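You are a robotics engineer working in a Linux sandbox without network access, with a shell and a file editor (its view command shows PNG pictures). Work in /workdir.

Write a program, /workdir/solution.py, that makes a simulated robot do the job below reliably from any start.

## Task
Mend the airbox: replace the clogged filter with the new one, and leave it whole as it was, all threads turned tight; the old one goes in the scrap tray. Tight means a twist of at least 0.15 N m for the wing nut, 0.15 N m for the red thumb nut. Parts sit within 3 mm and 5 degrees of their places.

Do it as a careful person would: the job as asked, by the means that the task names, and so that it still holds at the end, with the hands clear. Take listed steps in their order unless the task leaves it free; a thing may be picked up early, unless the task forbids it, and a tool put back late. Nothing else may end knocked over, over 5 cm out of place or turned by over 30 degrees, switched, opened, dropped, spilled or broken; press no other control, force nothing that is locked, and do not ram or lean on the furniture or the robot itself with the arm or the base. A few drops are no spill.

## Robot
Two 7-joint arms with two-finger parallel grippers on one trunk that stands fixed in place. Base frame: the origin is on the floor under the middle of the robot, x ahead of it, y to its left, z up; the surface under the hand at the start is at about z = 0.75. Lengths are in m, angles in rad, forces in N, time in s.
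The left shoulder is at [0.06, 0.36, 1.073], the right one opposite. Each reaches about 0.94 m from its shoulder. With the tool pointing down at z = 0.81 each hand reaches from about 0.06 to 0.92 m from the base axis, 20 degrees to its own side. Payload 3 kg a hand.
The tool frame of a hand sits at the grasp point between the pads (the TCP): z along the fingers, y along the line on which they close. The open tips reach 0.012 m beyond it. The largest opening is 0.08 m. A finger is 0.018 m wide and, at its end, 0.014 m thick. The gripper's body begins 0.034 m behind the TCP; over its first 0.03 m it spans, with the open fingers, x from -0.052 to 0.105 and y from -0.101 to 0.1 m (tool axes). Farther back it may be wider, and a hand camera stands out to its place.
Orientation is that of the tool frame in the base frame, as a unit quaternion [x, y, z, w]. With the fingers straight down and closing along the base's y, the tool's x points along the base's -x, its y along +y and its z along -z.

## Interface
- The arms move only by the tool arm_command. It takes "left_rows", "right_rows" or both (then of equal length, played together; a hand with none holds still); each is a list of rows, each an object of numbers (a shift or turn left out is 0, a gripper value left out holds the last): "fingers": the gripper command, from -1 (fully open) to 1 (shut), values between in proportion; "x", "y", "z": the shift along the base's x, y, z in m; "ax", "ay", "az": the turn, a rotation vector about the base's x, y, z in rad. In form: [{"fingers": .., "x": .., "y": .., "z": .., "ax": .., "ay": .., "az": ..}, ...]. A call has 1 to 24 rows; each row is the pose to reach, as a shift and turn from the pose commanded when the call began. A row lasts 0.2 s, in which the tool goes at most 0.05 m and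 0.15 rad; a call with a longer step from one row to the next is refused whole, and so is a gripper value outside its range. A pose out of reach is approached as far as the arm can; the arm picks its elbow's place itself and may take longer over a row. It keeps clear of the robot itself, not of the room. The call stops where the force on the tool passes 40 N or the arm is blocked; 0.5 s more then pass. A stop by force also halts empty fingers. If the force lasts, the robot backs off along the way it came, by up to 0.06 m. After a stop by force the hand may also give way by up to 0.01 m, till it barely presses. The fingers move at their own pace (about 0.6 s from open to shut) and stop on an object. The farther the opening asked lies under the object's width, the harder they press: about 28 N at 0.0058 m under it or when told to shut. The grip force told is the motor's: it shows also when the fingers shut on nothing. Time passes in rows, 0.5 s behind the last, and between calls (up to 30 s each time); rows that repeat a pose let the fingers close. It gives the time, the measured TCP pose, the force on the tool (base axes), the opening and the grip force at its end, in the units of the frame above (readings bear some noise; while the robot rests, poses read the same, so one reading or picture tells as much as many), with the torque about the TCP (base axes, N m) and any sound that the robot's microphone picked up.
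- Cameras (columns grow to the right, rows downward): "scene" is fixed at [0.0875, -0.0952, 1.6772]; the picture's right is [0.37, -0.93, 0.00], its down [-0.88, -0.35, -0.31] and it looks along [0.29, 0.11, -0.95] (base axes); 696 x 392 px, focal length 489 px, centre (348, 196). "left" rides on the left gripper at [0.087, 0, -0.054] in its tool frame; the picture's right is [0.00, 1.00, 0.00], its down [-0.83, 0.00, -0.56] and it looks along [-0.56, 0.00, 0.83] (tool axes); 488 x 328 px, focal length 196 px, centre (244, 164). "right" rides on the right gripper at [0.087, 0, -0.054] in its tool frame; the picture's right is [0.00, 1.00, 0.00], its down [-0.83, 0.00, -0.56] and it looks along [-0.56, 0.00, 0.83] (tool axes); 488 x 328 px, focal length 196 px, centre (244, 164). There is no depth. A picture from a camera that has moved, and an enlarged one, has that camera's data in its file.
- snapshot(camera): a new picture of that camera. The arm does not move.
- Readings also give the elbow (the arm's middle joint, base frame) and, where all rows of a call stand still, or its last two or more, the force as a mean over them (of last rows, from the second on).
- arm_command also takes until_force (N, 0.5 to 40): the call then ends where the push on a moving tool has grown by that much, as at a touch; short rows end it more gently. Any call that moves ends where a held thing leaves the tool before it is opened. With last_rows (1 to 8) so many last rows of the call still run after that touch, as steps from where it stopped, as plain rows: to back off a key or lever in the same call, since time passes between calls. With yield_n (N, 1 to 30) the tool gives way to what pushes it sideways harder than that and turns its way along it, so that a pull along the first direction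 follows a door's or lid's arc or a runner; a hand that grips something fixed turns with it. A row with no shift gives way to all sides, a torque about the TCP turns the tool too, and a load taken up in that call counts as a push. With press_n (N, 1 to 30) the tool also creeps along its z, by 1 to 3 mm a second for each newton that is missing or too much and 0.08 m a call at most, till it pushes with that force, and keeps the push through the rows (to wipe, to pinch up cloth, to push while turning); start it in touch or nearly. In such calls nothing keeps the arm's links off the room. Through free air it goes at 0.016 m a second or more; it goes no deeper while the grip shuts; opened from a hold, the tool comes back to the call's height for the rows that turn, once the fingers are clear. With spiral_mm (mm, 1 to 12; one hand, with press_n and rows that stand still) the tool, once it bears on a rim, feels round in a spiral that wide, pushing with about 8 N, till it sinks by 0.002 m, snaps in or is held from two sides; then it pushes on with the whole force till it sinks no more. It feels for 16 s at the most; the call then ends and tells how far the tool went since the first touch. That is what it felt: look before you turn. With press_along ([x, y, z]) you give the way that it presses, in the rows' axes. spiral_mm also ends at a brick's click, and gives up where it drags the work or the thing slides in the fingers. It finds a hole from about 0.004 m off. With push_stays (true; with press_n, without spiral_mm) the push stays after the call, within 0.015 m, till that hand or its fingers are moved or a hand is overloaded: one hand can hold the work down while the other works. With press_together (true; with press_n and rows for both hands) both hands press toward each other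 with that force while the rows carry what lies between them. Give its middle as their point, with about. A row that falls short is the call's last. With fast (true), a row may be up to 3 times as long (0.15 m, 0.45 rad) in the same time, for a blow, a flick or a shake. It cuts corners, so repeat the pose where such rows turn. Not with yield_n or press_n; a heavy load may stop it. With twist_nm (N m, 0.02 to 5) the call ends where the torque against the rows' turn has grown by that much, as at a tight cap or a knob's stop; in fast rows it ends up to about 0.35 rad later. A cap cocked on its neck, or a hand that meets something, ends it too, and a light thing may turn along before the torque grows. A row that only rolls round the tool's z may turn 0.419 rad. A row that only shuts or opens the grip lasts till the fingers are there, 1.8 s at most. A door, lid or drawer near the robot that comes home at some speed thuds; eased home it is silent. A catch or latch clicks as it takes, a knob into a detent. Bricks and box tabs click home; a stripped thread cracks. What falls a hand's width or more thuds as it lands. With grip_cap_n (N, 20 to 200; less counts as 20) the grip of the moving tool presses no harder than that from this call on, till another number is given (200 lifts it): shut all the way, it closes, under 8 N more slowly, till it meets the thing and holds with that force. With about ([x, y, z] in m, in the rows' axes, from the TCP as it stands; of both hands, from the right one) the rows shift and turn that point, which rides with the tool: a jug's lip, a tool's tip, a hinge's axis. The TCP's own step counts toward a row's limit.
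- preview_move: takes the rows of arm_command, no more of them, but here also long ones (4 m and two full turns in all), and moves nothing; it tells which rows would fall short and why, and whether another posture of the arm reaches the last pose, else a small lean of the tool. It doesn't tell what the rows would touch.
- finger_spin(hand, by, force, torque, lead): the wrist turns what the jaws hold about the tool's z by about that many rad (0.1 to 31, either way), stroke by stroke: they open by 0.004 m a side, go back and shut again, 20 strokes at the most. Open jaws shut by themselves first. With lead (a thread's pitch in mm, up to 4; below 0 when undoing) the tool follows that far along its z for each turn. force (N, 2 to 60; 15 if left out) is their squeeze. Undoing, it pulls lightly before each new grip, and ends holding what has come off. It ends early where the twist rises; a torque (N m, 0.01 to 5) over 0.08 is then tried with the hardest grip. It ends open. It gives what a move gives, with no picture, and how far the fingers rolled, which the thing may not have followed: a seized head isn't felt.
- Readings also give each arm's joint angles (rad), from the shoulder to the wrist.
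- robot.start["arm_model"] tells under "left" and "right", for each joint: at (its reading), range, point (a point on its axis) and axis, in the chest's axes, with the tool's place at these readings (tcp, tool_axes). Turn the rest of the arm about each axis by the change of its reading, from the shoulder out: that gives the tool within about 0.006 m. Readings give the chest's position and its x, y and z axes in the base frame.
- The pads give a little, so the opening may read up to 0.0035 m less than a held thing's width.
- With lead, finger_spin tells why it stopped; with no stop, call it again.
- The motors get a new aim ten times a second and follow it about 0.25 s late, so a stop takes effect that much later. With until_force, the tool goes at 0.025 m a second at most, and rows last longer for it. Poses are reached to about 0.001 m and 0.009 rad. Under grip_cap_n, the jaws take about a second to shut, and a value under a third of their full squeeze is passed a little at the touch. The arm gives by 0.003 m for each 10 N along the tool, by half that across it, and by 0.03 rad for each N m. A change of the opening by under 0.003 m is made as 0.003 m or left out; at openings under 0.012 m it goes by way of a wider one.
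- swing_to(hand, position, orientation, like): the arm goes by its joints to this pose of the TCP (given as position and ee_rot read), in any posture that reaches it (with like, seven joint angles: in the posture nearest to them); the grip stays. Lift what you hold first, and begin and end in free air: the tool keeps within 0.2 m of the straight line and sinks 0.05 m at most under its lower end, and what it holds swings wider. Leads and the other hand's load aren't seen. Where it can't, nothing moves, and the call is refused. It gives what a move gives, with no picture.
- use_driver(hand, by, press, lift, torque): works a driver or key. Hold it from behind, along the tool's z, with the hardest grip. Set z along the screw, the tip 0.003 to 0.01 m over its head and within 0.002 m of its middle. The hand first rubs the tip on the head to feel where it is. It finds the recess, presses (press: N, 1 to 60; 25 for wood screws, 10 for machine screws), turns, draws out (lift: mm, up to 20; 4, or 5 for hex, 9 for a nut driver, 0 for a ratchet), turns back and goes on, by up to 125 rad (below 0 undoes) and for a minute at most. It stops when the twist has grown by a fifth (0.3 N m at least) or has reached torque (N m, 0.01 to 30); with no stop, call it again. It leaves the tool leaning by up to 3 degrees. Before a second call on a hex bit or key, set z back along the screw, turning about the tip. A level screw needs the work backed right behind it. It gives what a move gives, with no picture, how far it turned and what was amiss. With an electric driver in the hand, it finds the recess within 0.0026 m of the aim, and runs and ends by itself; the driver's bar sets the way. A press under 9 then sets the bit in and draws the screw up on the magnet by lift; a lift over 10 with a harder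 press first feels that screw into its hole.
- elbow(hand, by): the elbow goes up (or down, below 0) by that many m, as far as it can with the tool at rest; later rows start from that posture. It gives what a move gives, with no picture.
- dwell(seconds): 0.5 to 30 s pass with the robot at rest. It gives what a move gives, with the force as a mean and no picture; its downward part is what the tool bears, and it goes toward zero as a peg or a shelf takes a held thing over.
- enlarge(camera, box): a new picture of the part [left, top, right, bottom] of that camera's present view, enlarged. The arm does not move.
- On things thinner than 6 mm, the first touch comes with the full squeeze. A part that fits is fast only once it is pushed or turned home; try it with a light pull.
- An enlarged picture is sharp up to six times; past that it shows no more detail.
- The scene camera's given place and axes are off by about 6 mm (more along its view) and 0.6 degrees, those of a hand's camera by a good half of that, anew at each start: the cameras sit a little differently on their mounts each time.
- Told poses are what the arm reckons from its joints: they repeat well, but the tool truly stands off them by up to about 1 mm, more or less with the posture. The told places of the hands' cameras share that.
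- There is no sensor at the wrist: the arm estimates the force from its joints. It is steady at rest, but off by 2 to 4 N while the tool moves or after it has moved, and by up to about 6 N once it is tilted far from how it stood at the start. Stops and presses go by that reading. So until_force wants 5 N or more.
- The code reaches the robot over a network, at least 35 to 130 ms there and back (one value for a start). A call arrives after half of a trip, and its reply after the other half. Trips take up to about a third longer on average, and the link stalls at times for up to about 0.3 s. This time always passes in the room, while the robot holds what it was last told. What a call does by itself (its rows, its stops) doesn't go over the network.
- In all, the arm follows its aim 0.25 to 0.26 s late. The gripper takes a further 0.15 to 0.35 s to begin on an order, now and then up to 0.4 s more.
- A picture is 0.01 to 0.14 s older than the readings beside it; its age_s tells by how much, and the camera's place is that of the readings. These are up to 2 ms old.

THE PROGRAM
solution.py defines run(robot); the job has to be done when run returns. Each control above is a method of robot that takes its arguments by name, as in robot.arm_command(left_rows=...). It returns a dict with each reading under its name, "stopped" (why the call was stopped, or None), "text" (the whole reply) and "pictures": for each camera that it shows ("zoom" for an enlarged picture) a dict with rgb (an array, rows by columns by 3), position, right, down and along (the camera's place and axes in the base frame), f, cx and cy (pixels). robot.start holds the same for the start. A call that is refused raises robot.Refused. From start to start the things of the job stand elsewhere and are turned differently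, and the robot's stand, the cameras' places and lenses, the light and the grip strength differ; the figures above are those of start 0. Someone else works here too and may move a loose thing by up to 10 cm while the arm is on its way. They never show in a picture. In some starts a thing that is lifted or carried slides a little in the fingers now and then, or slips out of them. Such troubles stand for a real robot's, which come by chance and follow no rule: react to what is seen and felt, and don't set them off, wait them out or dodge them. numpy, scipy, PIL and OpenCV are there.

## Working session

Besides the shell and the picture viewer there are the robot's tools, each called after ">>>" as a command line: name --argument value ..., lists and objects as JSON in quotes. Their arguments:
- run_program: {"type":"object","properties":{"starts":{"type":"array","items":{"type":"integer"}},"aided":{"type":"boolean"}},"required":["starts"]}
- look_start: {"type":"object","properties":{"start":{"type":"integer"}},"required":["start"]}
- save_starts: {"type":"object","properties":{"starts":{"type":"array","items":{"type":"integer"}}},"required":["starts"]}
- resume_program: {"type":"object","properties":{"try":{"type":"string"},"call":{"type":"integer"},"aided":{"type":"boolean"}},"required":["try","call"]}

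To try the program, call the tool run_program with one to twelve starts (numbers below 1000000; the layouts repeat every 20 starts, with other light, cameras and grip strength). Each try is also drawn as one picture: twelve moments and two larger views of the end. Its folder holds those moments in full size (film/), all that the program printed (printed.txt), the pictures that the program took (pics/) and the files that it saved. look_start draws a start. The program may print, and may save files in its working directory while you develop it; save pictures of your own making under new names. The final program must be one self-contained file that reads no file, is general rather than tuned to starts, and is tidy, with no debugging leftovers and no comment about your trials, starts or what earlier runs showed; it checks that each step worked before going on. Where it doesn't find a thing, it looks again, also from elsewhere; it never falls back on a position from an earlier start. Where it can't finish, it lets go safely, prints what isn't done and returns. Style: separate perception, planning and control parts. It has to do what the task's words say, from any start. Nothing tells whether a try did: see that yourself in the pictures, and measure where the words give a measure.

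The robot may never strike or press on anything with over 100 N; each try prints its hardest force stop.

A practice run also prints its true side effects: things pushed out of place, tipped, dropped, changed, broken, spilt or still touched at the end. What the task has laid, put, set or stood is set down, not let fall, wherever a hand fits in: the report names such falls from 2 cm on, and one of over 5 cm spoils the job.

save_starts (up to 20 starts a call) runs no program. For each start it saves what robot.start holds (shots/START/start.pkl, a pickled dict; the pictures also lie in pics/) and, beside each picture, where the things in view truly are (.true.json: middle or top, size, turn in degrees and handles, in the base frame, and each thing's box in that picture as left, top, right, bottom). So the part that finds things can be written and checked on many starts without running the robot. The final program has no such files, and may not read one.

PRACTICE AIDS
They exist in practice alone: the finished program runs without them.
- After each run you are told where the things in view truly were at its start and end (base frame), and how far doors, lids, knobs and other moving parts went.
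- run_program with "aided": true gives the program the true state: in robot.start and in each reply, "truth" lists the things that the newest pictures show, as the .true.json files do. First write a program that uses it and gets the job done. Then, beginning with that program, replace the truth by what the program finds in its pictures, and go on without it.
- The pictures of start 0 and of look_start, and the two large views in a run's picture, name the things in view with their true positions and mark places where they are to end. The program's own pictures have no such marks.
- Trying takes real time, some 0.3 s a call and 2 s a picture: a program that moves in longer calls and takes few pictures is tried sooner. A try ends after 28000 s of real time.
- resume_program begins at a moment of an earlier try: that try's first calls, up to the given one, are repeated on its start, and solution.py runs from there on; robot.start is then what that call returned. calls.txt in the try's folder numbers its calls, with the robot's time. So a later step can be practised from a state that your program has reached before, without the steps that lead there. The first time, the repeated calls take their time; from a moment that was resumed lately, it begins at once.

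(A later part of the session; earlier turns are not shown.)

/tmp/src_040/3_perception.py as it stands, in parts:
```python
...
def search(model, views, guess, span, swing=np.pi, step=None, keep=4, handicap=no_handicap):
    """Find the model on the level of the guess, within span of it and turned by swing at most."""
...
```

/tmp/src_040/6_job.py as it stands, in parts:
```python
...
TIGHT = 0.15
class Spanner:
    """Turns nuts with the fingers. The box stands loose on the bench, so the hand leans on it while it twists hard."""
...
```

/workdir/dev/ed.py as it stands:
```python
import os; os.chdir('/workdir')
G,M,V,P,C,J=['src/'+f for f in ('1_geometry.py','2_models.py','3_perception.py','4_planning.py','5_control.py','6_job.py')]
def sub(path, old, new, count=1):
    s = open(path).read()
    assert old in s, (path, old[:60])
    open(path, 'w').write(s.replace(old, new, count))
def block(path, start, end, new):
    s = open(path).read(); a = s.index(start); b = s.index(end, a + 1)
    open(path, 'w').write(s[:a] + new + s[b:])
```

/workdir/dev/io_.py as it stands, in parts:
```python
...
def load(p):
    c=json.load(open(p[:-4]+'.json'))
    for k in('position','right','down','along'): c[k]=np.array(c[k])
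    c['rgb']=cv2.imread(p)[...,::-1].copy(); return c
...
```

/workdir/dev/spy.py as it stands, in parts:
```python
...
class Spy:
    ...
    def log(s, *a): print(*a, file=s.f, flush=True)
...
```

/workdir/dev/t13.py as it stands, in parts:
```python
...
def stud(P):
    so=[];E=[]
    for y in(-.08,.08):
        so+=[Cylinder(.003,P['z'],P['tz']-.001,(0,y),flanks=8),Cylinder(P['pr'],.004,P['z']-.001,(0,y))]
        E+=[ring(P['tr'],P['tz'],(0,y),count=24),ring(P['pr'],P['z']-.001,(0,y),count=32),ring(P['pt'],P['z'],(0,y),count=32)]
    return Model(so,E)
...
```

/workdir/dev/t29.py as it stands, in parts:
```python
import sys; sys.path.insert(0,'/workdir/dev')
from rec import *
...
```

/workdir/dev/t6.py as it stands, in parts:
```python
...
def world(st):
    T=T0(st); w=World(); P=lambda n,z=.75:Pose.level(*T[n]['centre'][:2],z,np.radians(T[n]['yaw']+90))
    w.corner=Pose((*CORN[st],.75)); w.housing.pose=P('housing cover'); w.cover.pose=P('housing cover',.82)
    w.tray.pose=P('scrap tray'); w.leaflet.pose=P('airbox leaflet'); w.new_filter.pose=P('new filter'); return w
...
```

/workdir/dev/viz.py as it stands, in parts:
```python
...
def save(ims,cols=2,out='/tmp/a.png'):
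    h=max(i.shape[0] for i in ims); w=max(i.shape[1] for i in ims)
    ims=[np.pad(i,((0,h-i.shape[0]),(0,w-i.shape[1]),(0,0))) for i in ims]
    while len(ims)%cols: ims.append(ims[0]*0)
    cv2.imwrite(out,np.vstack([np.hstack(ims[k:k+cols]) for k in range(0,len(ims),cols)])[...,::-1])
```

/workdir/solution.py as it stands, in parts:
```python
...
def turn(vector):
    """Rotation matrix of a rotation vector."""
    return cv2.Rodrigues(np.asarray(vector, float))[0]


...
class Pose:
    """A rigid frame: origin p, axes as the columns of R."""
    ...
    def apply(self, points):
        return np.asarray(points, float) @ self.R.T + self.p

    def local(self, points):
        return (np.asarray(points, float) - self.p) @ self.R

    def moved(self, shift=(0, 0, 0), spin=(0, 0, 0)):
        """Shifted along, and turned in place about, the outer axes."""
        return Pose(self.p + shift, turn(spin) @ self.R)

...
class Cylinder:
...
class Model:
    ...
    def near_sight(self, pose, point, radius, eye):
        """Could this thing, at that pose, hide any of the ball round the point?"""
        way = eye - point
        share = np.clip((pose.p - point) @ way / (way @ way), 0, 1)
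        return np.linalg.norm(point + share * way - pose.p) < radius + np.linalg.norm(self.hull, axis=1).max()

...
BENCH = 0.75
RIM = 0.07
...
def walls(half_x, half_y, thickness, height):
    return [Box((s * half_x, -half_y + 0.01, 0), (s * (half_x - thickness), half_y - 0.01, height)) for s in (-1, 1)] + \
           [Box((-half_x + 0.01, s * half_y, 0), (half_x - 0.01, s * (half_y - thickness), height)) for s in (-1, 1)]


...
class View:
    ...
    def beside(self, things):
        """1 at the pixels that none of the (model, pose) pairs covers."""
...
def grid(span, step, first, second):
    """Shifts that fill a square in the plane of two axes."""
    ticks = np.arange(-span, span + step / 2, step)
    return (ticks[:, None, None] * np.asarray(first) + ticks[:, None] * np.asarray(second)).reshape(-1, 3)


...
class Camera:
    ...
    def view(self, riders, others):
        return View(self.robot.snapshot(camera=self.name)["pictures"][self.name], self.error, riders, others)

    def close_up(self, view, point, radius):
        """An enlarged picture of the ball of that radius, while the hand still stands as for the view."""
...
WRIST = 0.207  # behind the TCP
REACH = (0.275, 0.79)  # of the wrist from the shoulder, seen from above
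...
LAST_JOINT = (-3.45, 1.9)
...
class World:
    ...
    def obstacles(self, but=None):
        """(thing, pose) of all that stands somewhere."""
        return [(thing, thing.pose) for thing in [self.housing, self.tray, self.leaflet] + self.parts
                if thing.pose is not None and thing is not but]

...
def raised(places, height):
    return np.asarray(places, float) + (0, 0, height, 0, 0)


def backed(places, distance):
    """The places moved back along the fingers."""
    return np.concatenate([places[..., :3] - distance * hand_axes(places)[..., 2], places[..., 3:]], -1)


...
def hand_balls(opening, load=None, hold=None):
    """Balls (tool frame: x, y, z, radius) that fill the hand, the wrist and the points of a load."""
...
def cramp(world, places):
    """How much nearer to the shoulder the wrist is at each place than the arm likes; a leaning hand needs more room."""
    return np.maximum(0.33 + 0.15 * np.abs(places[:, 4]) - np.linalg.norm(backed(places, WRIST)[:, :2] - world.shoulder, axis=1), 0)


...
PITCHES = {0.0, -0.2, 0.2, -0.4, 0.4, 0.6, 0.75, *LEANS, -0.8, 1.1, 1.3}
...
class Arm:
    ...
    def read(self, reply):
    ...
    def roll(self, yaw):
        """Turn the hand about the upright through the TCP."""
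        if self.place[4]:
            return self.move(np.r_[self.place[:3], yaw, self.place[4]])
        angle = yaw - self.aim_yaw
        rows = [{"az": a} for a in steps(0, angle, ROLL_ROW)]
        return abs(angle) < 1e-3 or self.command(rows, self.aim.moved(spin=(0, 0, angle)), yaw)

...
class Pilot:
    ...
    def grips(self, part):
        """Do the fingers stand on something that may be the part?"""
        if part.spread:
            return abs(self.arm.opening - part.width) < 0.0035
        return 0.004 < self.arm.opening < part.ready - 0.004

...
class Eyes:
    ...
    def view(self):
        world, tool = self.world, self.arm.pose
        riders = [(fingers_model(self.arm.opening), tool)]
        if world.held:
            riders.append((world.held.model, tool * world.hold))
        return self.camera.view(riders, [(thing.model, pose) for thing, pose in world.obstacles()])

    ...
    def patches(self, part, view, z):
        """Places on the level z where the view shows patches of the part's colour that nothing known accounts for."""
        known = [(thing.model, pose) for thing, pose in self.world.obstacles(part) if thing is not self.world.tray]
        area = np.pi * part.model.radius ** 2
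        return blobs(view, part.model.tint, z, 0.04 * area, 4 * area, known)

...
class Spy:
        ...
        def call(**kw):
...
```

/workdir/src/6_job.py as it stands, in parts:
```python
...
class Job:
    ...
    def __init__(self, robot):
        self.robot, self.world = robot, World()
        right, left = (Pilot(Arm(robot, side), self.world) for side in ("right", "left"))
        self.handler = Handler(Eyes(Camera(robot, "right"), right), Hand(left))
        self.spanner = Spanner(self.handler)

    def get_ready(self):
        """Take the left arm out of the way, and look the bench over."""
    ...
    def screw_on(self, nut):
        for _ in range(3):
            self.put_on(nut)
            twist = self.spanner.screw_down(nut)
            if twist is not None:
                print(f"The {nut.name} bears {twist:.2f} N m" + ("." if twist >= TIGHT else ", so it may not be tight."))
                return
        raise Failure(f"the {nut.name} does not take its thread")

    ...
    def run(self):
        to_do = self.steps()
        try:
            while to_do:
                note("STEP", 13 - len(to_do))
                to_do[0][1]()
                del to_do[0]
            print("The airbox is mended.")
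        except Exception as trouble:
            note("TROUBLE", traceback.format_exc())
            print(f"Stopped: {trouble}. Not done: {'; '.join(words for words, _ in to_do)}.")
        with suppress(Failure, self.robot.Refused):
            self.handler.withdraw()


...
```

```bash
cd /workdir && cat > /tmp/e.py <<'EOF'
import sys; sys.path.insert(0,'/workdir/dev')
from ed import *
sub(J, """        self.spanner = Spanner(self.handler)
""", """        self.spanner = Spanner(self.handler)
        self.undone = []
""")
sub(J, """                print(f"The {nut.name} bears {twist:.2f} N m" + ("." if twist >= TIGHT else ", so it may not be tight."))
""", """                print(f"The {nut.name} bears {twist:.2f} N m.")
                if twist < TIGHT:
                    self.undone.append(f"tighten the {nut.name}")
""")
sub(J, """            print("The airbox is mended.")
""", "")
sub(J, """            print(f"Stopped: {trouble}. Not done: {'; '.join(words for words, _ in to_do)}.")
""", """            print(f"Stopped: {trouble}.")
        self.undone += [words for words, _ in to_do]
        print(f"Not done: {'; '.join(self.undone)}." if self.undone else "The airbox is mended.")
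""")
EOF
python3 /tmp/e.py; grep -n '.\{129,\}' src/*.py | grep -v "note("
```

```text
src/2_models.py:136:            if other.detailed is not self.detailed and keep.any() and other.near_sight(where, pose.p, self.radius + self.height, view.pose.p):
src/2_models.py:169:    return Model(solids, [outline(0.07, 0.1048, 0.013, 0.004), *knob], symmetry=np.pi, rests=rests, marks=ribs + holes + 2 * knob)
src/2_models.py:173:    solids, edges = walls(0.07, 0.105, 0.004, RIM), [outline(0.07, 0.105, 0.013, RIM, 16), outline(0.066, 0.101, 0.009, RIM, 16)]
src/3_perception.py:184:    band = (distance > 0.0015) & (distance < 0.005) & (view.beside([b for b in view.blockers if b[0].tint and b[0] is not model]) > 0)
src/3_perception.py:218:    """Try every shift of every guess and refine the best few; a handicap of 1 rules a pose out. Gives the best pose and its score."""
src/3_perception.py:241:    return [guess.moved((x, y, 0)) for x, y, guess in product(middles, middles, guesses)], grid(span / tiles, step, (1, 0, 0), (0, 1, 0))
src/3_perception.py:273:        guesses = [tool * Pose(R=turn((0, pitch, 0))) * hold * Pose(R=turn((0, 0, roll))) for pitch in pitches for roll in rolls]
src/4_planning.py:69:        studs = [Cylinder(0.005, 0, top, (0, y)) for y, top in ((-STUD_Y, SIDE_STUD_TOP), (0, MIDDLE_STUD_TOP), (STUD_Y, SIDE_STUD_TOP))]
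src/4_planning.py:130:        """The first point on the way from the eye to the target that lies on a thing, and that thing; else the target and None."""
src/4_planning.py:133:        k, thing = min(((touch.argmax(), thing) for touch, thing in touches if touch.any()), key=lambda hit: hit[0], default=(-1, None))
src/4_planning.py:138:        return max([BENCH] + [pose.apply(thing.model.hull)[:, 2].max() for thing, pose in self.obstacles(but) if thing is not self.leaflet
src/4_planning.py:171:        """Note how a part lies that was lost, taking it to have turned as little as may be. It counts as inside if it is on its stud."""
src/4_planning.py:228:    balls += [(x, y, z, 0.0) for y in across for x, z in ((-0.033, -0.034), (0, -0.034), (0.033, -0.034), (-0.053, -0.048), (-0.053, -0.085), (0.04, -0.085))]
src/4_planning.py:229:    balls += [(x, y, z, 0.0) for y in (-0.022, 0.022) for x, z in ((0.062, -0.039), (0.09, -0.044), (0.105, -0.058), (0.105, -0.085))]
src/4_planning.py:250:    return (radius > REACH[0]) & (radius < REACH[1]) & (bend > 0) & (rolls.min(0) > LAST_JOINT[0]) & (rolls.max(0) < LAST_JOINT[1])
src/4_planning.py:255:    return np.maximum(0.33 + 0.15 * np.abs(places[:, 4]) - np.linalg.norm(backed(places, WRIST)[:, :2] - world.shoulder, axis=1), 0)
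src/4_planning.py:361:    """Hand places that take a nut anyhow, down to a pinch with the tips, only to fetch it out into the open; and their costs."""
src/4_planning.py:362:    return [(grip_place(part, hand_pose(part.middle, yaw, pitch).apply((aside, 0, -short)), yaw, pitch), 0.1 * abs(pitch) + 15 * (abs(aside) + short))
src/4_planning.py:363:            for yaw, pitch, aside, short in product(np.arange(-15, 31) * np.pi / 18, PITCHES, (0, -0.005, 0.005), (0, 0.004, 0.008))
src/4_planning.py:378:            gaps = least_clearance(world, obstacles, hand_balls(part.ready), [raised(places, 0.004), backed(places, 0.025), backed(places, HOVER)])
src/4_planning.py:379:            costs += 3 * rank + 0.002 * np.abs(places[:, 3]) - np.minimum(gaps, 0.03) + 30 * np.maximum(0.006 - gaps, 0) + 2 * cramp(world, places)
src/4_planning.py:398:    return part.pose.tilt < 0.05 and abs(part.pose.p[2] - BENCH) < 0.002 and bool(grips) and grips[0][0][4] == 0 and grips[0][1] > 0.008
src/4_planning.py:438:        keep = (room > np.abs(part.model.hull[:, :2]).max(0).min() + 0.006) & (np.abs(world.tray.pose.local(spots)).max(1) > 0.06)
src/4_planning.py:469:    cost = height / 2 + 0.06 * np.abs(slant - 0.5) + 0.01 * np.abs(yaw) - 2 * np.minimum(gaps, 0.03) + 3 * hidden + 2 * cramp(world, places)
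src/4_planning.py:478:    """Hand places from which to look for a lost thing, each with the point that it looks at: its last place, then all over the bench."""
src/5_control.py:139:        """Go to the position, open, roll to the yaw, shut, and then roll by the sweep, leaning with that force; all in one call."""
src/6_job.py:178:                near = [p for p in self.patches(part, view, point[2]) if np.linalg.norm(p - point) < 0.05] if part in world.nuts else []
src/6_job.py:180:                views.append(self.camera.close_up(view, (marks[-1] + point) / 2, model.radius + span + np.linalg.norm(marks[-1] - point) / 2))
src/6_job.py:550:        """Let go of the nut, and see where the box and the nut now are. Gives its rise, which is endless if it is off its stud."""
src/6_job.py:656:        """The last of the turn for a round nut. The pads pass on more twist the less the hand leans, and most in a brisk roll."""
src/6_job.py:742:                + [(f"fit the {part.name}", partial(self.screw_on if part in world.nuts else self.put_on, part)) for part in on])
```

```bash
cd /workdir && python3 dev/final.py >/dev/null && cp solution.py /tmp/before.py && cat > /tmp/e.py <<'EOF'
import sys; sys.path.insert(0,'/workdir/dev')
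from ed import *
def cut(path, before, after, indent):
    """break the line between two pieces of text"""
    sub(path, before + ' ' + after, before + '\n' + ' ' * indent + after)
def doc(path, first, second):
    s = open(path).read(); i = s.index(first + ' ' + second); pad = ' ' * (i - 3 - s.rindex('\n', 0, i) - 1)
    sub(path, first + ' ' + second + '"""', first + '\n\n' + pad + second + '\n' + pad + '"""')
sub(M, "if other.detailed is not self.detailed and keep.any() and other.near_sight(where, pose.p, self.radius + self.height, view.pose.p):",
       "if (other.detailed is not self.detailed and keep.any()\n                    and other.near_sight(where, pose.p, self.radius + self.height, view.pose.p)):")
cut(M, "symmetry=np.pi, rests=rests,", "marks=ribs", 17)
sub(M, "    solids, edges = walls(0.07, 0.105, 0.004, RIM), [outline", "    solids = walls(0.07, 0.105, 0.004, RIM)\n    edges = [outline")
sub(V, "    band = (distance > 0.0015) & (distance < 0.005) & (view.beside([b for b in view.blockers if b[0].tint and b[0] is not model]) > 0)",
       "    coloured = [b for b in view.blockers if b[0].tint and b[0] is not model]\n    band = (distance > 0.0015) & (distance < 0.005) & (view.beside(coloured) > 0)")
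doc(V, "a handicap of 1 rules a pose out.".join(["Try every shift of every guess and refine the best few; ", ""]), "Gives the best pose and its score.")
sub(V, "    return [guess.moved((x, y, 0)) for x, y, guess in product(middles, middles, guesses)], grid(span / tiles, step, (1, 0, 0), (0, 1, 0))",
       "    return ([guess.moved((x, y, 0)) for x, y, guess in product(middles, middles, guesses)],\n            grid(span / tiles, step, (1, 0, 0), (0, 1, 0)))")
cut(V, "Pose(R=turn((0, 0, roll)))", "for pitch in pitches", 19)
cut(P, "studs = [Cylinder(0.005, 0, top, (0, y))", "for y, top", 17)
sub(P, "The first point on the way from the eye to the target that lies on a thing, and that thing; else the target and None.", "The first point from the eye to the target that lies on a thing, and that thing; else the target and None.")
cut(P, "if touch.any()),", "key=lambda hit", 23)
sub(P, "for thing, pose in self.obstacles(but) if thing is not self.leaflet\n                              and np.linalg.norm((pose.p - point)[:2]) < radius + thing.model.radius])",
       "for thing, pose in self.obstacles(but)\n                              if thing is not self.leaflet\n                              and np.linalg.norm((pose.p - point)[:2]) < radius + thing.model.radius])")
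doc(P, "Note how a part lies that was lost, taking it to have turned as little as may be.", "It counts as inside if it is on its stud.")
cut(P, "for y in across", "for x, z in ((-0.033", 14)
cut(P, "for y in (-0.022, 0.022)", "for x, z in ((0.062", 14)
sub(P, "return (radius > REACH[0]) & (radius < REACH[1]) & (bend > 0) & (rolls.min(0) > LAST_JOINT[0]) & (rolls.max(0) < LAST_JOINT[1])",
       "return ((radius > REACH[0]) & (radius < REACH[1]) & (bend > 0)\n            & (rolls.min(0) > LAST_JOINT[0]) & (rolls.max(0) < LAST_JOINT[1]))")
sub(P, "    return np.maximum(0.33 + 0.15 * np.abs(places[:, 4]) - np.linalg.norm(backed(places, WRIST)[:, :2] - world.shoulder, axis=1), 0)",
       "    radius = np.linalg.norm(backed(places, WRIST)[:, :2] - world.shoulder, axis=1)\n    return np.maximum(0.33 + 0.15 * np.abs(places[:, 4]) - radius, 0)")
sub(P, "Hand places that take a nut anyhow, down to a pinch with the tips, only to fetch it out into the open; and their costs.", "Hand places that take a nut anyhow, even by a pinch with the tips, to fetch it into the open; and their costs.")
cut(P, "apply((aside, 0, -short)), yaw, pitch),", "0.1 * abs(pitch)", 13)
cut(P, "np.pi / 18, PITCHES,", "(0, -0.005, 0.005)", 52)
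cut(P, "hand_balls(part.ready),", "[raised(places, 0.004)", 35)
sub(P, "costs += 3 * rank + 0.002 * np.abs(places[:, 3]) - np.minimum(gaps, 0.03) + 30 * np.maximum(0.006 - gaps, 0) + 2 * cramp(world, places)",
       "costs += (3 * rank + 0.002 * np.abs(places[:, 3]) - np.minimum(gaps, 0.03)\n                      + 30 * np.maximum(0.006 - gaps, 0) + 2 * cramp(world, places))")
sub(P, "return part.pose.tilt < 0.05 and abs(part.pose.p[2] - BENCH) < 0.002 and bool(grips) and grips[0][0][4] == 0 and grips[0][1] > 0.008",
       "return (part.pose.tilt < 0.05 and abs(part.pose.p[2] - BENCH) < 0.002\n            and bool(grips) and grips[0][0][4] == 0 and grips[0][1] > 0.008)")
sub(P, "keep = (room > np.abs(part.model.hull[:, :2]).max(0).min() + 0.006) & (np.abs(world.tray.pose.local(spots)).max(1) > 0.06)",
       "keep = room > np.abs(part.model.hull[:, :2]).max(0).min() + 0.006\n        keep &= np.abs(world.tray.pose.local(spots)).max(1) > 0.06")
sub(P, "cost = height / 2 + 0.06 * np.abs(slant - 0.5) + 0.01 * np.abs(yaw) - 2 * np.minimum(gaps, 0.03) + 3 * hidden + 2 * cramp(world, places)",
       "cost = (height / 2 + 0.06 * np.abs(slant - 0.5) + 0.01 * np.abs(yaw) - 2 * np.minimum(gaps, 0.03)\n            + 3 * hidden + 2 * cramp(world, places))")
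sub(P, "Hand places from which to look for a lost thing, each with the point that it looks at: its last place, then all over the bench.", "Hand places for seeking a lost thing, each with the point looked at: its last place, then all over the bench.")
sub(C, "Go to the position, open, roll to the yaw, shut, and then roll by the sweep, leaning with that force; all in one call.", "In one call: go to the position, open, roll to the yaw, shut, and roll by the sweep, leaning with that force.")
sub(J, "                near = [p for p in self.patches(part, view, point[2]) if np.linalg.norm(p - point) < 0.05] if part in world.nuts else []\n",
       "                patches = self.patches(part, view, point[2]) if part in world.nuts else []\n                near = [p for p in patches if np.linalg.norm(p - point) < 0.05]\n")
sub(J, "                views.append(self.camera.close_up(view, (marks[-1] + point) / 2, model.radius + span + np.linalg.norm(marks[-1] - point) / 2))",
       "                radius = model.radius + span + np.linalg.norm(marks[-1] - point) / 2\n                views.append(self.camera.close_up(view, (marks[-1] + point) / 2, radius))")
doc(J, "Let go of the nut, and see where the box and the nut now are.", "Gives its rise, which is endless if it is off its stud.")
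doc(J, "The last of the turn for a round nut.", "The pads pass on more twist the less the hand leans, and most in a brisk roll.")
cut(J, "else self.put_on, part))", "for part in on])", 19)
EOF
python3 /tmp/e.py && python3 dev/final.py && python3 - <<'EOF'
import ast, difflib
def norm(p):
    t = ast.parse(open(p).read())
    for n in ast.walk(t):
        if isinstance(n, (ast.FunctionDef, ast.ClassDef, ast.Module)) and ast.get_docstring(n): n.body = n.body[1:] or [ast.Pass()]
    return ast.unparse(t).splitlines()
print('\n'.join(l[:170] for l in difflib.unified_diff(norm('/tmp/before.py'), norm('/workdir/solution.py'), n=0, lineterm='')))
EOF
python3 -c "import solution"; tail -48 solution.py; rm -rf /tmp/src_041; cp -r src /tmp/src_041; md5sum solution.py
```

```text
unused in no_handicap {'pose'}
unused in flanks {'eye'}
never used: []
undefined: []
2234 lines; longest 128
--- 
+++ 
@@ -192 +192,2 @@
-    solids, edges = (walls(0.07, 0.105, 0.004, RIM), [outline(0.07, 0.105, 0.013, RIM, 16), outline(0.066, 0.101, 0.009, RIM, 16)])
+    solids = walls(0.07, 0.105, 0.004, RIM)
+    edges = [outline(0.07, 0.105, 0.013, RIM, 16), outline(0.066, 0.101, 0.009, RIM, 16)]
@@ -385 +386,2 @@
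-    band = (distance > 0.0015) & (distance < 0.005) & (view.beside([b for b in view.blockers if b[0].tint and b[0] is not model]) > 0)
+    coloured = [b for b in view.blockers if b[0].tint and b[0] is not model]
+    band = (distance > 0.0015) & (distance < 0.005) & (view.beside(coloured) > 0)
@@ -774 +776,2 @@
-    return np.maximum(0.33 + 0.15 * np.abs(places[:, 4]) - np.linalg.norm(backed(places, WRIST)[:, :2] - world.shoulder, axis=1), 0)
+    radius = np.linalg.norm(backed(places, WRIST)[:, :2] - world.shoulder, axis=1)
+    return np.maximum(0.33 + 0.15 * np.abs(places[:, 4]) - radius, 0)
@@ -912 +915,2 @@
-        keep = (room > np.abs(part.model.hull[:, :2]).max(0).min() + 0.006) & (np.abs(world.tray.pose.local(spots)).max(1) > 0.06)
+        keep = room > np.abs(part.model.hull[:, :2]).max(0).min() + 0.006
+        keep &= np.abs(world.tray.pose.local(spots)).max(1) > 0.06
@@ -1302 +1306,2 @@
-                near = [p for p in self.patches(part, view, point[2]) if np.linalg.norm(p - point) < 0.05] if part in world.nuts else []
+                patches = self.patches(part, view, point[2]) if part in world.nuts else []
+                near = [p for p in patches if np.linalg.norm(p - point) < 0.05]
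@@ -1304 +1309,2 @@
-                views.append(self.camera.close_up(view, (marks[-1] + point) / 2, model.radius + span + np.linalg.norm(marks[-1] - point) / 2))
+                radius = model.radius + span + np.linalg.norm(marks[-1] - point) / 2
+                views.append(self.camera.close_up(view, (marks[-1] + point) / 2, radius))
        if part in self.world.nuts:
            self.spanner.unscrew(part)
        self.handler.set_aside(part)

    def scrap(self, part):
        self.handler.carry(part, self.handler.scrap)

    def put_on(self, part):
        self.handler.carry(part, self.handler.install)

    def screw_on(self, nut):
        for _ in range(3):
            self.put_on(nut)
            twist = self.spanner.screw_down(nut)
            if twist is not None:
                print(f"The {nut.name} bears {twist:.2f} N m.")
                if twist < TIGHT:
                    self.undone.append(f"tighten the {nut.name}")
                return
        raise Failure(f"the {nut.name} does not take its thread")

    def steps(self):
        """(what is to be done, how, with which part), in order."""
        world = self.world
        off = (*world.thumb_nuts, world.cover, world.wing_nut, world.plate)
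        on = (world.new_filter, world.plate, world.wing_nut, world.cover, *world.thumb_nuts)
        return ([("find the parts", self.get_ready)]
                + [(f"take off the {part.name}", partial(self.take_off, part)) for part in off]
                + [("put the clogged filter in the tray", partial(self.scrap, world.old_filter))]
                + [(f"fit the {part.name}", partial(self.screw_on if part in world.nuts else self.put_on, part))
                   for part in on])

    def run(self):
        to_do = self.steps()
        try:
            while to_do:
                to_do[0][1]()
                del to_do[0]
        except Exception as trouble:
            print(f"Stopped: {trouble}.")
        self.undone += [words for words, _ in to_do]
        print(f"Not done: {'; '.join(self.undone)}." if self.undone else "The airbox is mended.")
        with suppress(Failure, self.robot.Refused):
            self.handler.withdraw()


def run(robot):
    Job(robot).run()
f55e6aff3375e63330a41291e4537036  solution.py
```

>>> run_program --starts '[112,113,114,115,116,117,118,119,2040,3061,4082,5103]' --aided false

```text
start 112: the program ran to its end; ended at 1287 s after 741 calls; force stops 0; side effects: none; picture: runs/041_start112/film.png
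truly, at the start (base frame, m): air filter housing middle [0.5, -0.082, 0.795], turned -124.0 degrees; new filter middle [0.504, -0.382, 0.779], turned 117.0 degrees; housing cover middle [0.488, -0.074, 0.836], turned -124.0 degrees; red thumb nut middle [0.533, -0.008, 0.833], turned -124.0 degrees; red thumb nut middle [0.443, -0.14, 0.833], turned -124.0 degrees; scrap tray top [0.497, 0.166, 0.754], turned -121.0 degrees; scrap tray middle [0.497, 0.166, 0.765], turned -121.0 degrees; airbox leaflet middle [0.769, 0.023, 0.883], turned -90.0 degrees
truly, at the end (base frame, m): air filter housing middle [0.518, -0.112, 0.795], turned -147.0 degrees; housing cover middle [0.51, -0.101, 0.836], turned -146.0 degrees; red thumb nut middle [0.577, -0.056, 0.833], turned 86.0 degrees; red thumb nut middle [0.443, -0.144, 0.833], turned 41.0 degrees; clogged filter middle [0.498, 0.167, 0.783], turned -90.0 degrees; scrap tray top [0.497, 0.166, 0.754], turned -121.0 degrees
The wing nut bears 0.28 N m.
The right thumb nut bears 0.25 N m.
The left thumb nut bears 0.32 N m.
The airbox is mended.

start 113: the program ran to its end; ended at 1181 s after 721 calls; force stops 0; side effects: none; picture: runs/041_start113/film.png
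truly, at the start (base frame, m): air filter housing middle [0.515, -0.159, 0.795], turned -91.0 degrees; new filter middle [0.565, -0.421, 0.779], turned 129.0 degrees; housing cover middle [0.501, -0.159, 0.836], turned -91.0 degrees; red thumb nut middle [0.502, -0.079, 0.833], turned -91.0 degrees; red thumb nut middle [0.5, -0.239, 0.833], turned -91.0 degrees; scrap tray top [0.482, 0.077, 0.754], turned -84.0 degrees; scrap tray middle [0.482, 0.077, 0.765], turned -84.0 degrees
truly, at the end (base frame, m): air filter housing middle [0.511, -0.158, 0.795], turned -94.0 degrees; housing cover middle [0.496, -0.157, 0.836], turned -94.0 degrees; red thumb nut middle [0.502, -0.077, 0.833], turned 14.0 degrees; red thumb nut middle [0.491, -0.237, 0.833], turned 114.0 degrees; clogged filter middle [0.484, 0.077, 0.783], turned -90.0 degrees
The wing nut bears 0.28 N m.
The right thumb nut bears 0.19 N m.
The left thumb nut bears 0.25 N m.
The airbox is mended.

start 114: the program ran to its end; ended at 1196 s after 717 calls; force stops 0; side effects: none; picture: runs/041_start114/film.png
truly, at the start (base frame, m): air filter housing middle [0.45, -0.116, 0.795], turned -76.0 degrees; new filter middle [0.361, -0.352, 0.779], turned 61.0 degrees; housing cover middle [0.436, -0.12, 0.836], turned -76.0 degrees; red thumb nut middle [0.417, -0.042, 0.833], turned -76.0 degrees; red thumb nut middle [0.456, -0.197, 0.833], turned -76.0 degrees; scrap tray top [0.408, 0.143, 0.754], turned -101.0 degrees; scrap tray middle [0.408, 0.143, 0.765], turned -101.0 degrees; airbox leaflet middle [0.695, -0.077, 0.883], turned -87.0 degrees
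truly, at the end (base frame, m): air filter housing middle [0.45, -0.117, 0.795], turned -77.0 degrees; housing cover middle [0.436, -0.12, 0.836], turned -78.0 degrees; red thumb nut middle [0.419, -0.042, 0.833], turned 129.0 degrees; red thumb nut middle [0.454, -0.199, 0.833], turned -5.0 degrees; clogged filter middle [0.409, 0.142, 0.783], turned -90.0 degrees; scrap tray top [0.408, 0.143, 0.754], turned -101.0 degrees
The wing nut bears 0.32 N m.
The right thumb nut bears 0.29 N m.
The left thumb nut bears 0.28 N m.
The airbox is mended.

start 115: the program ran to its end; ended at 1147 s after 700 calls; force stops 0; side effects: none; picture: runs/041_start115/film.png
truly, at the start (base frame, m): air filter housing middle [0.521, -0.105, 0.795], turned -102.0 degrees; new filter middle [0.588, -0.399, 0.779], turned -149.0 degrees; housing cover middle [0.507, -0.102, 0.836], turned -102.0 degrees; red thumb nut middle [0.523, -0.024, 0.833], turned -102.0 degrees; red thumb nut middle [0.491, -0.181, 0.833], turned -102.0 degrees; scrap tray top [0.517, 0.111, 0.754], turned -109.0 degrees; scrap tray middle [0.517, 0.111, 0.765], turned -109.0 degrees; airbox leaflet middle [0.819, -0.091, 0.883], turned -105.0 degrees
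truly, at the end (base frame, m): air filter housing middle [0.52, -0.109, 0.795], turned -101.0 degrees; new filter middle [0.506, -0.106, 0.783], turned -148.0 degrees; housing cover middle [0.506, -0.106, 0.836], turned -101.0 degrees; red thumb nut middle [0.521, -0.028, 0.833], turned 138.0 degrees; red thumb nut middle [0.491, -0.185, 0.833], turned -102.0 degrees; clogged filter middle [0.516, 0.112, 0.783], turned -90.0 degrees; scrap tray top [0.517, 0.111, 0.754], turned -109.0 degrees
The wing nut bears 0.28 N m.
The right thumb nut bears 0.31 N m.
The left thumb nut bears 0.27 N m.
The airbox is mended.

start 116: the program ran to its end; ended at 1174 s after 701 calls; force stops 0; side effects: none; picture: runs/041_start116/film.png
truly, at the start (base frame, m): air filter housing middle [0.49, -0.044, 0.795], turned -93.0 degrees; new filter middle [0.447, -0.278, 0.779], turned 117.0 degrees; housing cover middle [0.476, -0.043, 0.836], turned -93.0 degrees; red thumb nut middle [0.481, 0.037, 0.833], turned -93.0 degrees; red thumb nut middle [0.471, -0.123, 0.833], turned -93.0 degrees; scrap tray top [0.487, 0.181, 0.754], turned -99.0 degrees; scrap tray middle [0.487, 0.181, 0.765], turned -99.0 degrees; airbox leaflet middle [0.712, -0.054, 0.883], turned -94.0 degrees
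truly, at the end (base frame, m): air filter housing middle [0.491, -0.044, 0.795], turned -93.0 degrees; housing cover middle [0.477, -0.043, 0.836], turned -92.0 degrees; red thumb nut middle [0.481, 0.037, 0.833], turned 101.0 degrees; red thumb nut middle [0.473, -0.123, 0.833], turned 100.0 degrees; clogged filter middle [0.485, 0.181, 0.783], turned -90.0 degrees; scrap tray top [0.487, 0.181, 0.754], turned -99.0 degrees
The wing nut bears 0.29 N m.
The right thumb nut bears 0.30 N m.
The left thumb nut bears 0.30 N m.
The airbox is mended.

start 117: the program ran to its end; ended at 1177 s after 705 calls; force stops 0; side effects: none; picture: runs/041_start117/film.png
truly, at the start (base frame, m): air filter housing middle [0.399, 0.022, 0.795], turned -94.0 degrees; new filter middle [0.427, -0.254, 0.779], turned -159.0 degrees; housing cover middle [0.385, 0.023, 0.836], turned -94.0 degrees; red thumb nut middle [0.391, 0.103, 0.833], turned -94.0 degrees; red thumb nut middle [0.379, -0.057, 0.833], turned -94.0 degrees; scrap tray top [0.311, 0.214, 0.754], turned -89.0 degrees; airbox leaflet middle [0.661, 0.019, 0.883], turned -100.0 degrees; scrap tray middle [0.311, 0.214, 0.765], turned -89.0 degrees
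truly, at the end (base frame, m): air filter housing middle [0.397, 0.025, 0.795], turned -92.0 degrees; housing cover middle [0.383, 0.026, 0.836], turned -92.0 degrees; red thumb nut middle [0.385, 0.105, 0.833], turned 116.0 degrees; red thumb nut middle [0.38, -0.055, 0.833], turned 118.0 degrees; clogged filter middle [0.312, 0.215, 0.783], turned -90.0 degrees; scrap tray top [0.311, 0.214, 0.754], turned -89.0 degrees
The wing nut bears 0.30 N m.
The right thumb nut bears 0.26 N m.
The left thumb nut bears 0.35 N m.
The airbox is mended.

start 118: the program ran to its end; ended at 1151 s after 700 calls; force stops 0; side effects: none; picture: runs/041_start118/film.png
truly, at the start (base frame, m): air filter housing middle [0.462, -0.004, 0.795], turned -93.0 degrees; new filter middle [0.447, -0.265, 0.779], turned 42.0 degrees; housing cover middle [0.448, -0.004, 0.836], turned -93.0 degrees; red thumb nut middle [0.452, 0.076, 0.833], turned -93.0 degrees; red thumb nut middle [0.443, -0.083, 0.833], turned -93.0 degrees; scrap tray top [0.503, 0.276, 0.754], turned -105.0 degrees; scrap tray middle [0.503, 0.276, 0.765], turned -105.0 degrees; airbox leaflet middle [0.717, -0.009, 0.883], turned -94.0 degrees
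truly, at the end (base frame, m): air filter housing middle [0.462, -0.006, 0.795], turned -92.0 degrees; housing cover middle [0.448, -0.006, 0.836], turned -92.0 degrees; red thumb nut middle [0.451, 0.074, 0.833], turned 116.0 degrees; red thumb nut middle [0.445, -0.086, 0.833], turned 120.0 degrees; clogged filter middle [0.504, 0.275, 0.783], turned -90.0 degrees; scrap tray top [0.503, 0.276, 0.754], turned -105.0 degrees
The wing nut bears 0.28 N m.
The right thumb nut bears 0.37 N m.
The left thumb nut bears 0.21 N m.
The airbox is mended.

start 119: the program ran to its end; ended at 1322 s after 807 calls; force stops 0; side effects: none; picture: runs/041_start119/film.png
truly, at the start (base frame, m): air filter housing middle [0.473, -0.176, 0.795], turned -88.0 degrees; new filter middle [0.404, -0.419, 0.779], turned -12.0 degrees; housing cover middle [0.459, -0.176, 0.836], turned -88.0 degrees; red thumb nut middle [0.456, -0.096, 0.833], turned -88.0 degrees; red thumb nut middle [0.462, -0.256, 0.833], turned -88.0 degrees; scrap tray top [0.506, 0.043, 0.754], turned -64.0 degrees; airbox leaflet middle [0.775, -0.109, 0.883], turned -104.0 degrees; scrap tray middle [0.506, 0.043, 0.765], turned -64.0 degrees
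truly, at the end (base frame, m): air filter housing middle [0.471, -0.183, 0.795], turned -91.0 degrees; housing cover middle [0.458, -0.182, 0.836], turned -91.0 degrees; red thumb nut middle [0.459, -0.102, 0.833], turned 177.0 degrees; red thumb nut middle [0.455, -0.262, 0.833], turned 85.0 degrees; clogged filter middle [0.506, 0.043, 0.783], turned -90.0 degrees; scrap tray top [0.506, 0.043, 0.754], turned -64.0 degrees
The wing nut bears 0.30 N m.
The right thumb nut bears 0.29 N m.
The left thumb nut bears 0.27 N m.
The airbox is mended.

start 2040: the program ran to its end; ended at 1099 s after 679 calls; force stops 0; side effects: none; picture: runs/041_start2040/film.png
truly, at the start (base frame, m): air filter housing middle [0.377, -0.069, 0.795], turned -103.0 degrees; new filter middle [0.349, -0.277, 0.779], turned -87.0 degrees; housing cover middle [0.363, -0.066, 0.836], turned -103.0 degrees; red thumb nut middle [0.382, 0.012, 0.833], turned -103.0 degrees; red thumb nut middle [0.345, -0.144, 0.833], turned -103.0 degrees; airbox leaflet middle [0.647, -0.074, 0.883], turned -96.0 degrees; scrap tray middle [0.348, 0.138, 0.765], turned -95.0 degrees
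truly, at the end (base frame, m): air filter housing middle [0.371, -0.072, 0.795], turned -111.0 degrees; housing cover middle [0.358, -0.067, 0.836], turned -111.0 degrees; red thumb nut middle [0.387, 0.007, 0.833], turned 92.0 degrees; red thumb nut middle [0.329, -0.141, 0.833], turned 106.0 degrees; clogged filter middle [0.348, 0.137, 0.783], turned -90.0 degrees; scrap tray top [0.348, 0.138, 0.754], turned -95.0 degrees
The wing nut bears 0.32 N m.
The right thumb nut bears 0.26 N m.
The left thumb nut bears 0.27 N m.
The airbox is mended.

start 3061: the program ran to its end; ended at 1114 s after 710 calls; force stops 0; side effects: none; picture: runs/041_start3061/film.png
truly, at the start (base frame, m): air filter housing middle [0.394, -0.065, 0.795], turned -104.0 degrees; new filter middle [0.385, -0.295, 0.779], turned -45.0 degrees; housing cover middle [0.38, -0.062, 0.836], turned -104.0 degrees; red thumb nut middle [0.4, 0.016, 0.833], turned -104.0 degrees; red thumb nut middle [0.361, -0.139, 0.833], turned -104.0 degrees; scrap tray top [0.413, 0.193, 0.754], turned -81.0 degrees; airbox leaflet middle [0.656, 0.055, 0.883], turned -86.0 degrees; scrap tray middle [0.413, 0.193, 0.765], turned -81.0 degrees
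truly, at the end (base frame, m): air filter housing middle [0.39, -0.066, 0.795], turned -104.0 degrees; housing cover middle [0.375, -0.062, 0.836], turned -104.0 degrees; red thumb nut middle [0.396, 0.015, 0.833], turned 100.0 degrees; red thumb nut middle [0.356, -0.14, 0.833], turned 104.0 degrees; clogged filter middle [0.415, 0.192, 0.783], turned -90.0 degrees; scrap tray top [0.413, 0.193, 0.754], turned -81.0 degrees
The wing nut bears 0.30 N m.
The right thumb nut bears 0.26 N m.
The left thumb nut bears 0.28 N m.
The airbox is mended.

start 4082: the program ran to its end; ended at 1147 s after 688 calls; force stops 0; side effects: none; picture: runs/041_start4082/film.png
truly, at the start (base frame, m): air filter housing middle [0.469, -0.102, 0.795], turned -83.0 degrees; new filter middle [0.507, -0.424, 0.779], turned -100.0 degrees; housing cover middle [0.455, -0.103, 0.836], turned -83.0 degrees; red thumb nut middle [0.446, -0.024, 0.833], turned -83.0 degrees; red thumb nut middle [0.464, -0.183, 0.833], turned -83.0 degrees; scrap tray top [0.423, 0.146, 0.754], turned -64.0 degrees; airbox leaflet middle [0.746, -0.084, 0.883], turned -83.0 degrees; scrap tray middle [0.423, 0.146, 0.765], turned -64.0 degrees
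truly, at the end (base frame, m): air filter housing middle [0.467, -0.099, 0.795], turned -83.0 degrees; housing cover middle [0.454, -0.101, 0.836], turned -83.0 degrees; red thumb nut middle [0.444, -0.022, 0.833], turned 140.0 degrees; red thumb nut middle [0.463, -0.18, 0.833], turned 134.0 degrees; clogged filter middle [0.422, 0.146, 0.783], turned -90.0 degrees; scrap tray top [0.423, 0.146, 0.754], turned -64.0 degrees
The wing nut bears 0.28 N m.
The right thumb nut bears 0.27 N m.
The left thumb nut bears 0.30 N m.
The airbox is mended.

start 5103: the program ran to its end; ended at 1140 s after 699 calls; force stops 0; side effects: none; picture: runs/041_start5103/film.png
truly, at the start (base frame, m): air filter housing middle [0.369, 0.045, 0.795], turned -92.0 degrees; new filter middle [0.424, -0.173, 0.779], turned 11.0 degrees; housing cover middle [0.355, 0.046, 0.836], turned -92.0 degrees; red thumb nut middle [0.358, 0.126, 0.833], turned -92.0 degrees; red thumb nut middle [0.352, -0.034, 0.833], turned -92.0 degrees; scrap tray top [0.381, 0.297, 0.754], turned -100.0 degrees; scrap tray middle [0.381, 0.297, 0.765], turned -100.0 degrees; airbox leaflet middle [0.6, 0.126, 0.883], turned -83.0 degrees
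truly, at the end (base frame, m): air filter housing middle [0.36, 0.047, 0.795], turned -101.0 degrees; housing cover middle [0.346, 0.05, 0.836], turned -101.0 degrees; red thumb nut middle [0.362, 0.129, 0.833], turned 101.0 degrees; red thumb nut middle [0.331, -0.029, 0.833], turned 120.0 degrees; clogged filter middle [0.38, 0.296, 0.783], turned -90.0 degrees
The wing nut bears 0.31 N m.
The right thumb nut bears 0.26 N m.
The left thumb nut bears 0.30 N m.
The airbox is mended.
```

View /workdir/runs/041_start112/film.png

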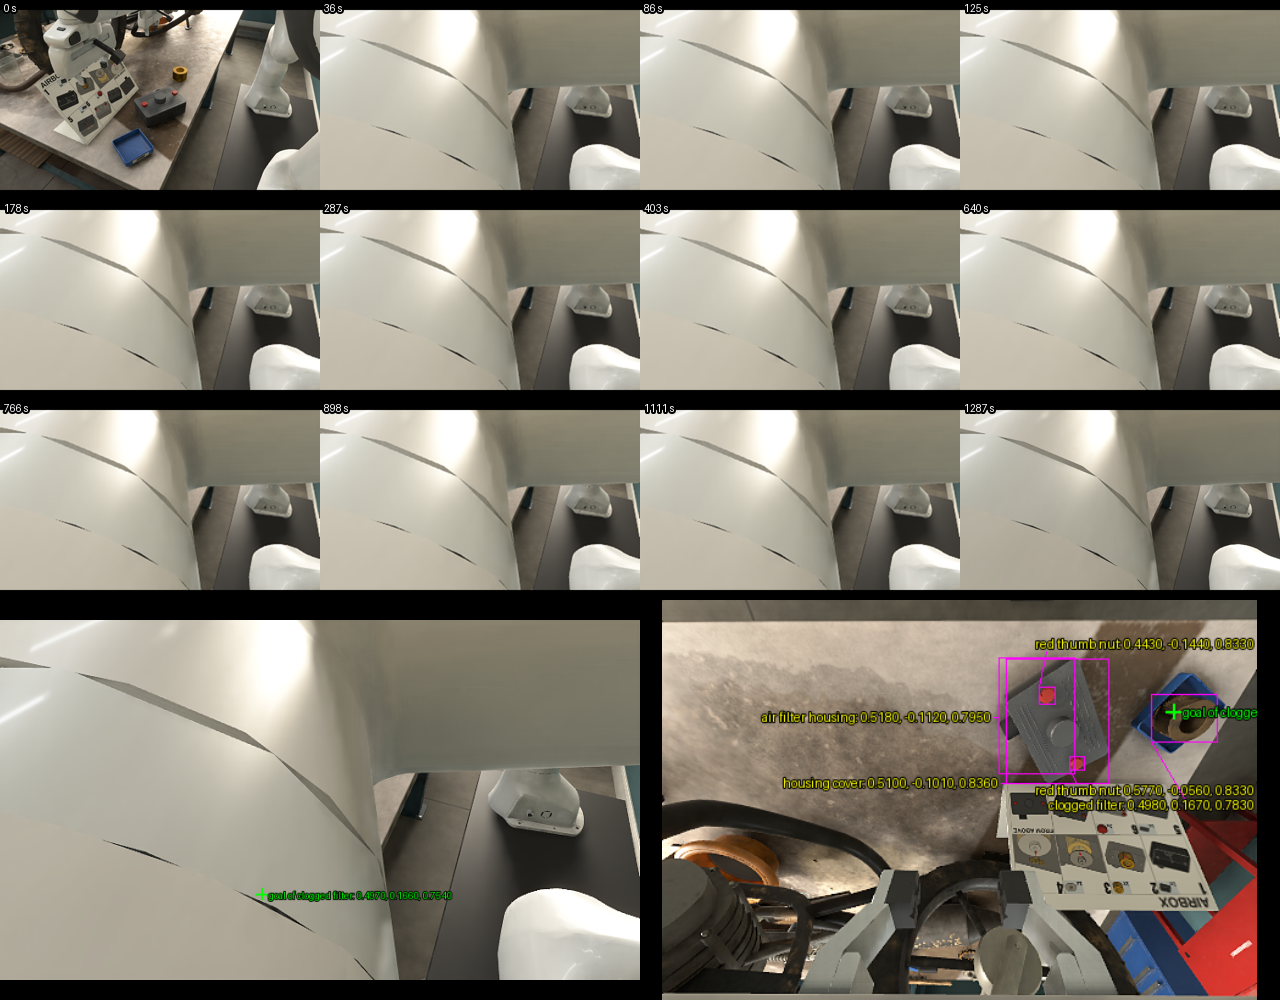

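```bash
cd /workdir && ls runs/041_start112 runs/041_start112/film; ls runs/041_start112/pics | wc -l; head -5 runs/041_start112/calls.txt; ls runs/041_start112/pics | tail -12; cat runs/041_start112/printed.txt
```

```text
runs/041_start112:
calls.txt
film
film.png
pics
printed.txt
solution.py

runs/041_start112/film:
00_0s.png
01_36s.png
02_86s.png
03_125s.png
04_178s.png
05_287s.png
06_403s.png
07_640s.png
08_766s.png
09_898s.png
10_1111s.png
11_1287s.png
320
1 1.3 s arm_command
2 4.7 s arm_command
3 5.8 s arm_command
4 7.8 s arm_command
5 8.0 s snapshot
791_right.json
791_right.png
792_zoom.json
792_zoom.png
795_right.json
795_right.png
796_zoom.json
796_zoom.png
798_right.json
798_right.png
799_zoom.json
799_zoom.png
The wing nut bears 0.28 N m.
The right thumb nut bears 0.25 N m.
The left thumb nut bears 0.32 N m.
The airbox is mended.
```

```bash
cd /workdir && cat runs/041_start112/pics/798_right.json | head -c 600; cat > dev/inner.py <<'EOF'
import glob, json, sys, re, numpy as np, cv2
from PIL import Image, ImageDraw
tiles = []
for d in [d for a in sys.argv[1:] for d in sorted(glob.glob(f'runs/{a}_start*'), key=lambda s: int(s.split('start')[1]))]:
    fs = sorted(glob.glob(d + '/pics/*_zoom.png'), key=lambda f: int(re.search(r'(\d+)_zoom', f)[1]))
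    best = None
    for f in fs:
        im = np.array(Image.open(f).convert('RGB'))
        r, g, b = np.log(cv2.GaussianBlur(im.astype(np.float32), (0, 0), 1) + 6).transpose(2, 0, 1)
        j = json.load(open(f[:-3] + 'json'))
        brass = ((g - b) - (r - g) > 0.28)[100:230, 150:340].mean(); red = ((r - g) - 0.4 * np.maximum(g - b, 0) > 0.32).mean()
        if brass > 0.08 and red < 0.003 and j['position'][2] < 0.96: best = f
    n = int(re.search(r'(\d+)_zoom', best)[1])
    wide = [f for f in glob.glob(d + '/pics/*_right.png') if n - 12 <= int(re.search(r'(\d+)_right', f)[1]) < n]
    wide = max(wide, key=lambda f: json.load(open(f[:-3] + 'json'))['position'][2])
    t = Image.new('RGB', (430, 200)); t.paste(Image.open(wide).convert('RGB').crop((154, 0, 334, 200)), (0, 0)); t.paste(Image.open(best).convert('RGB').crop((39, 0, 449, 328)).resize((250, 200)), (180, 0))
    ImageDraw.Draw(t).text((3, 3), d.split('start')[1] + f' #{n}', fill=(255, 255, 0)); tiles.append(t)
S = Image.new('RGB', (430 * 3, 200 * ((len(tiles) + 2) // 3)))
for k, t in enumerate(tiles): S.paste(t, (430 * (k % 3), 200 * (k // 3)))
S.save('/tmp/inner.png')
EOF
python3 dev/inner.py 041
```

```text
{"position": [0.5051, -0.1036, 0.9447], "right": [-0.5536, 0.8328, -0.0025], "down": [0.6877, 0.4588, 0.5626], "along": [0.4696, 0.3097, -0.8268], "f": 195.5, "cx": 244.0, "cy": 164.0, "age_s": 0.028}
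```

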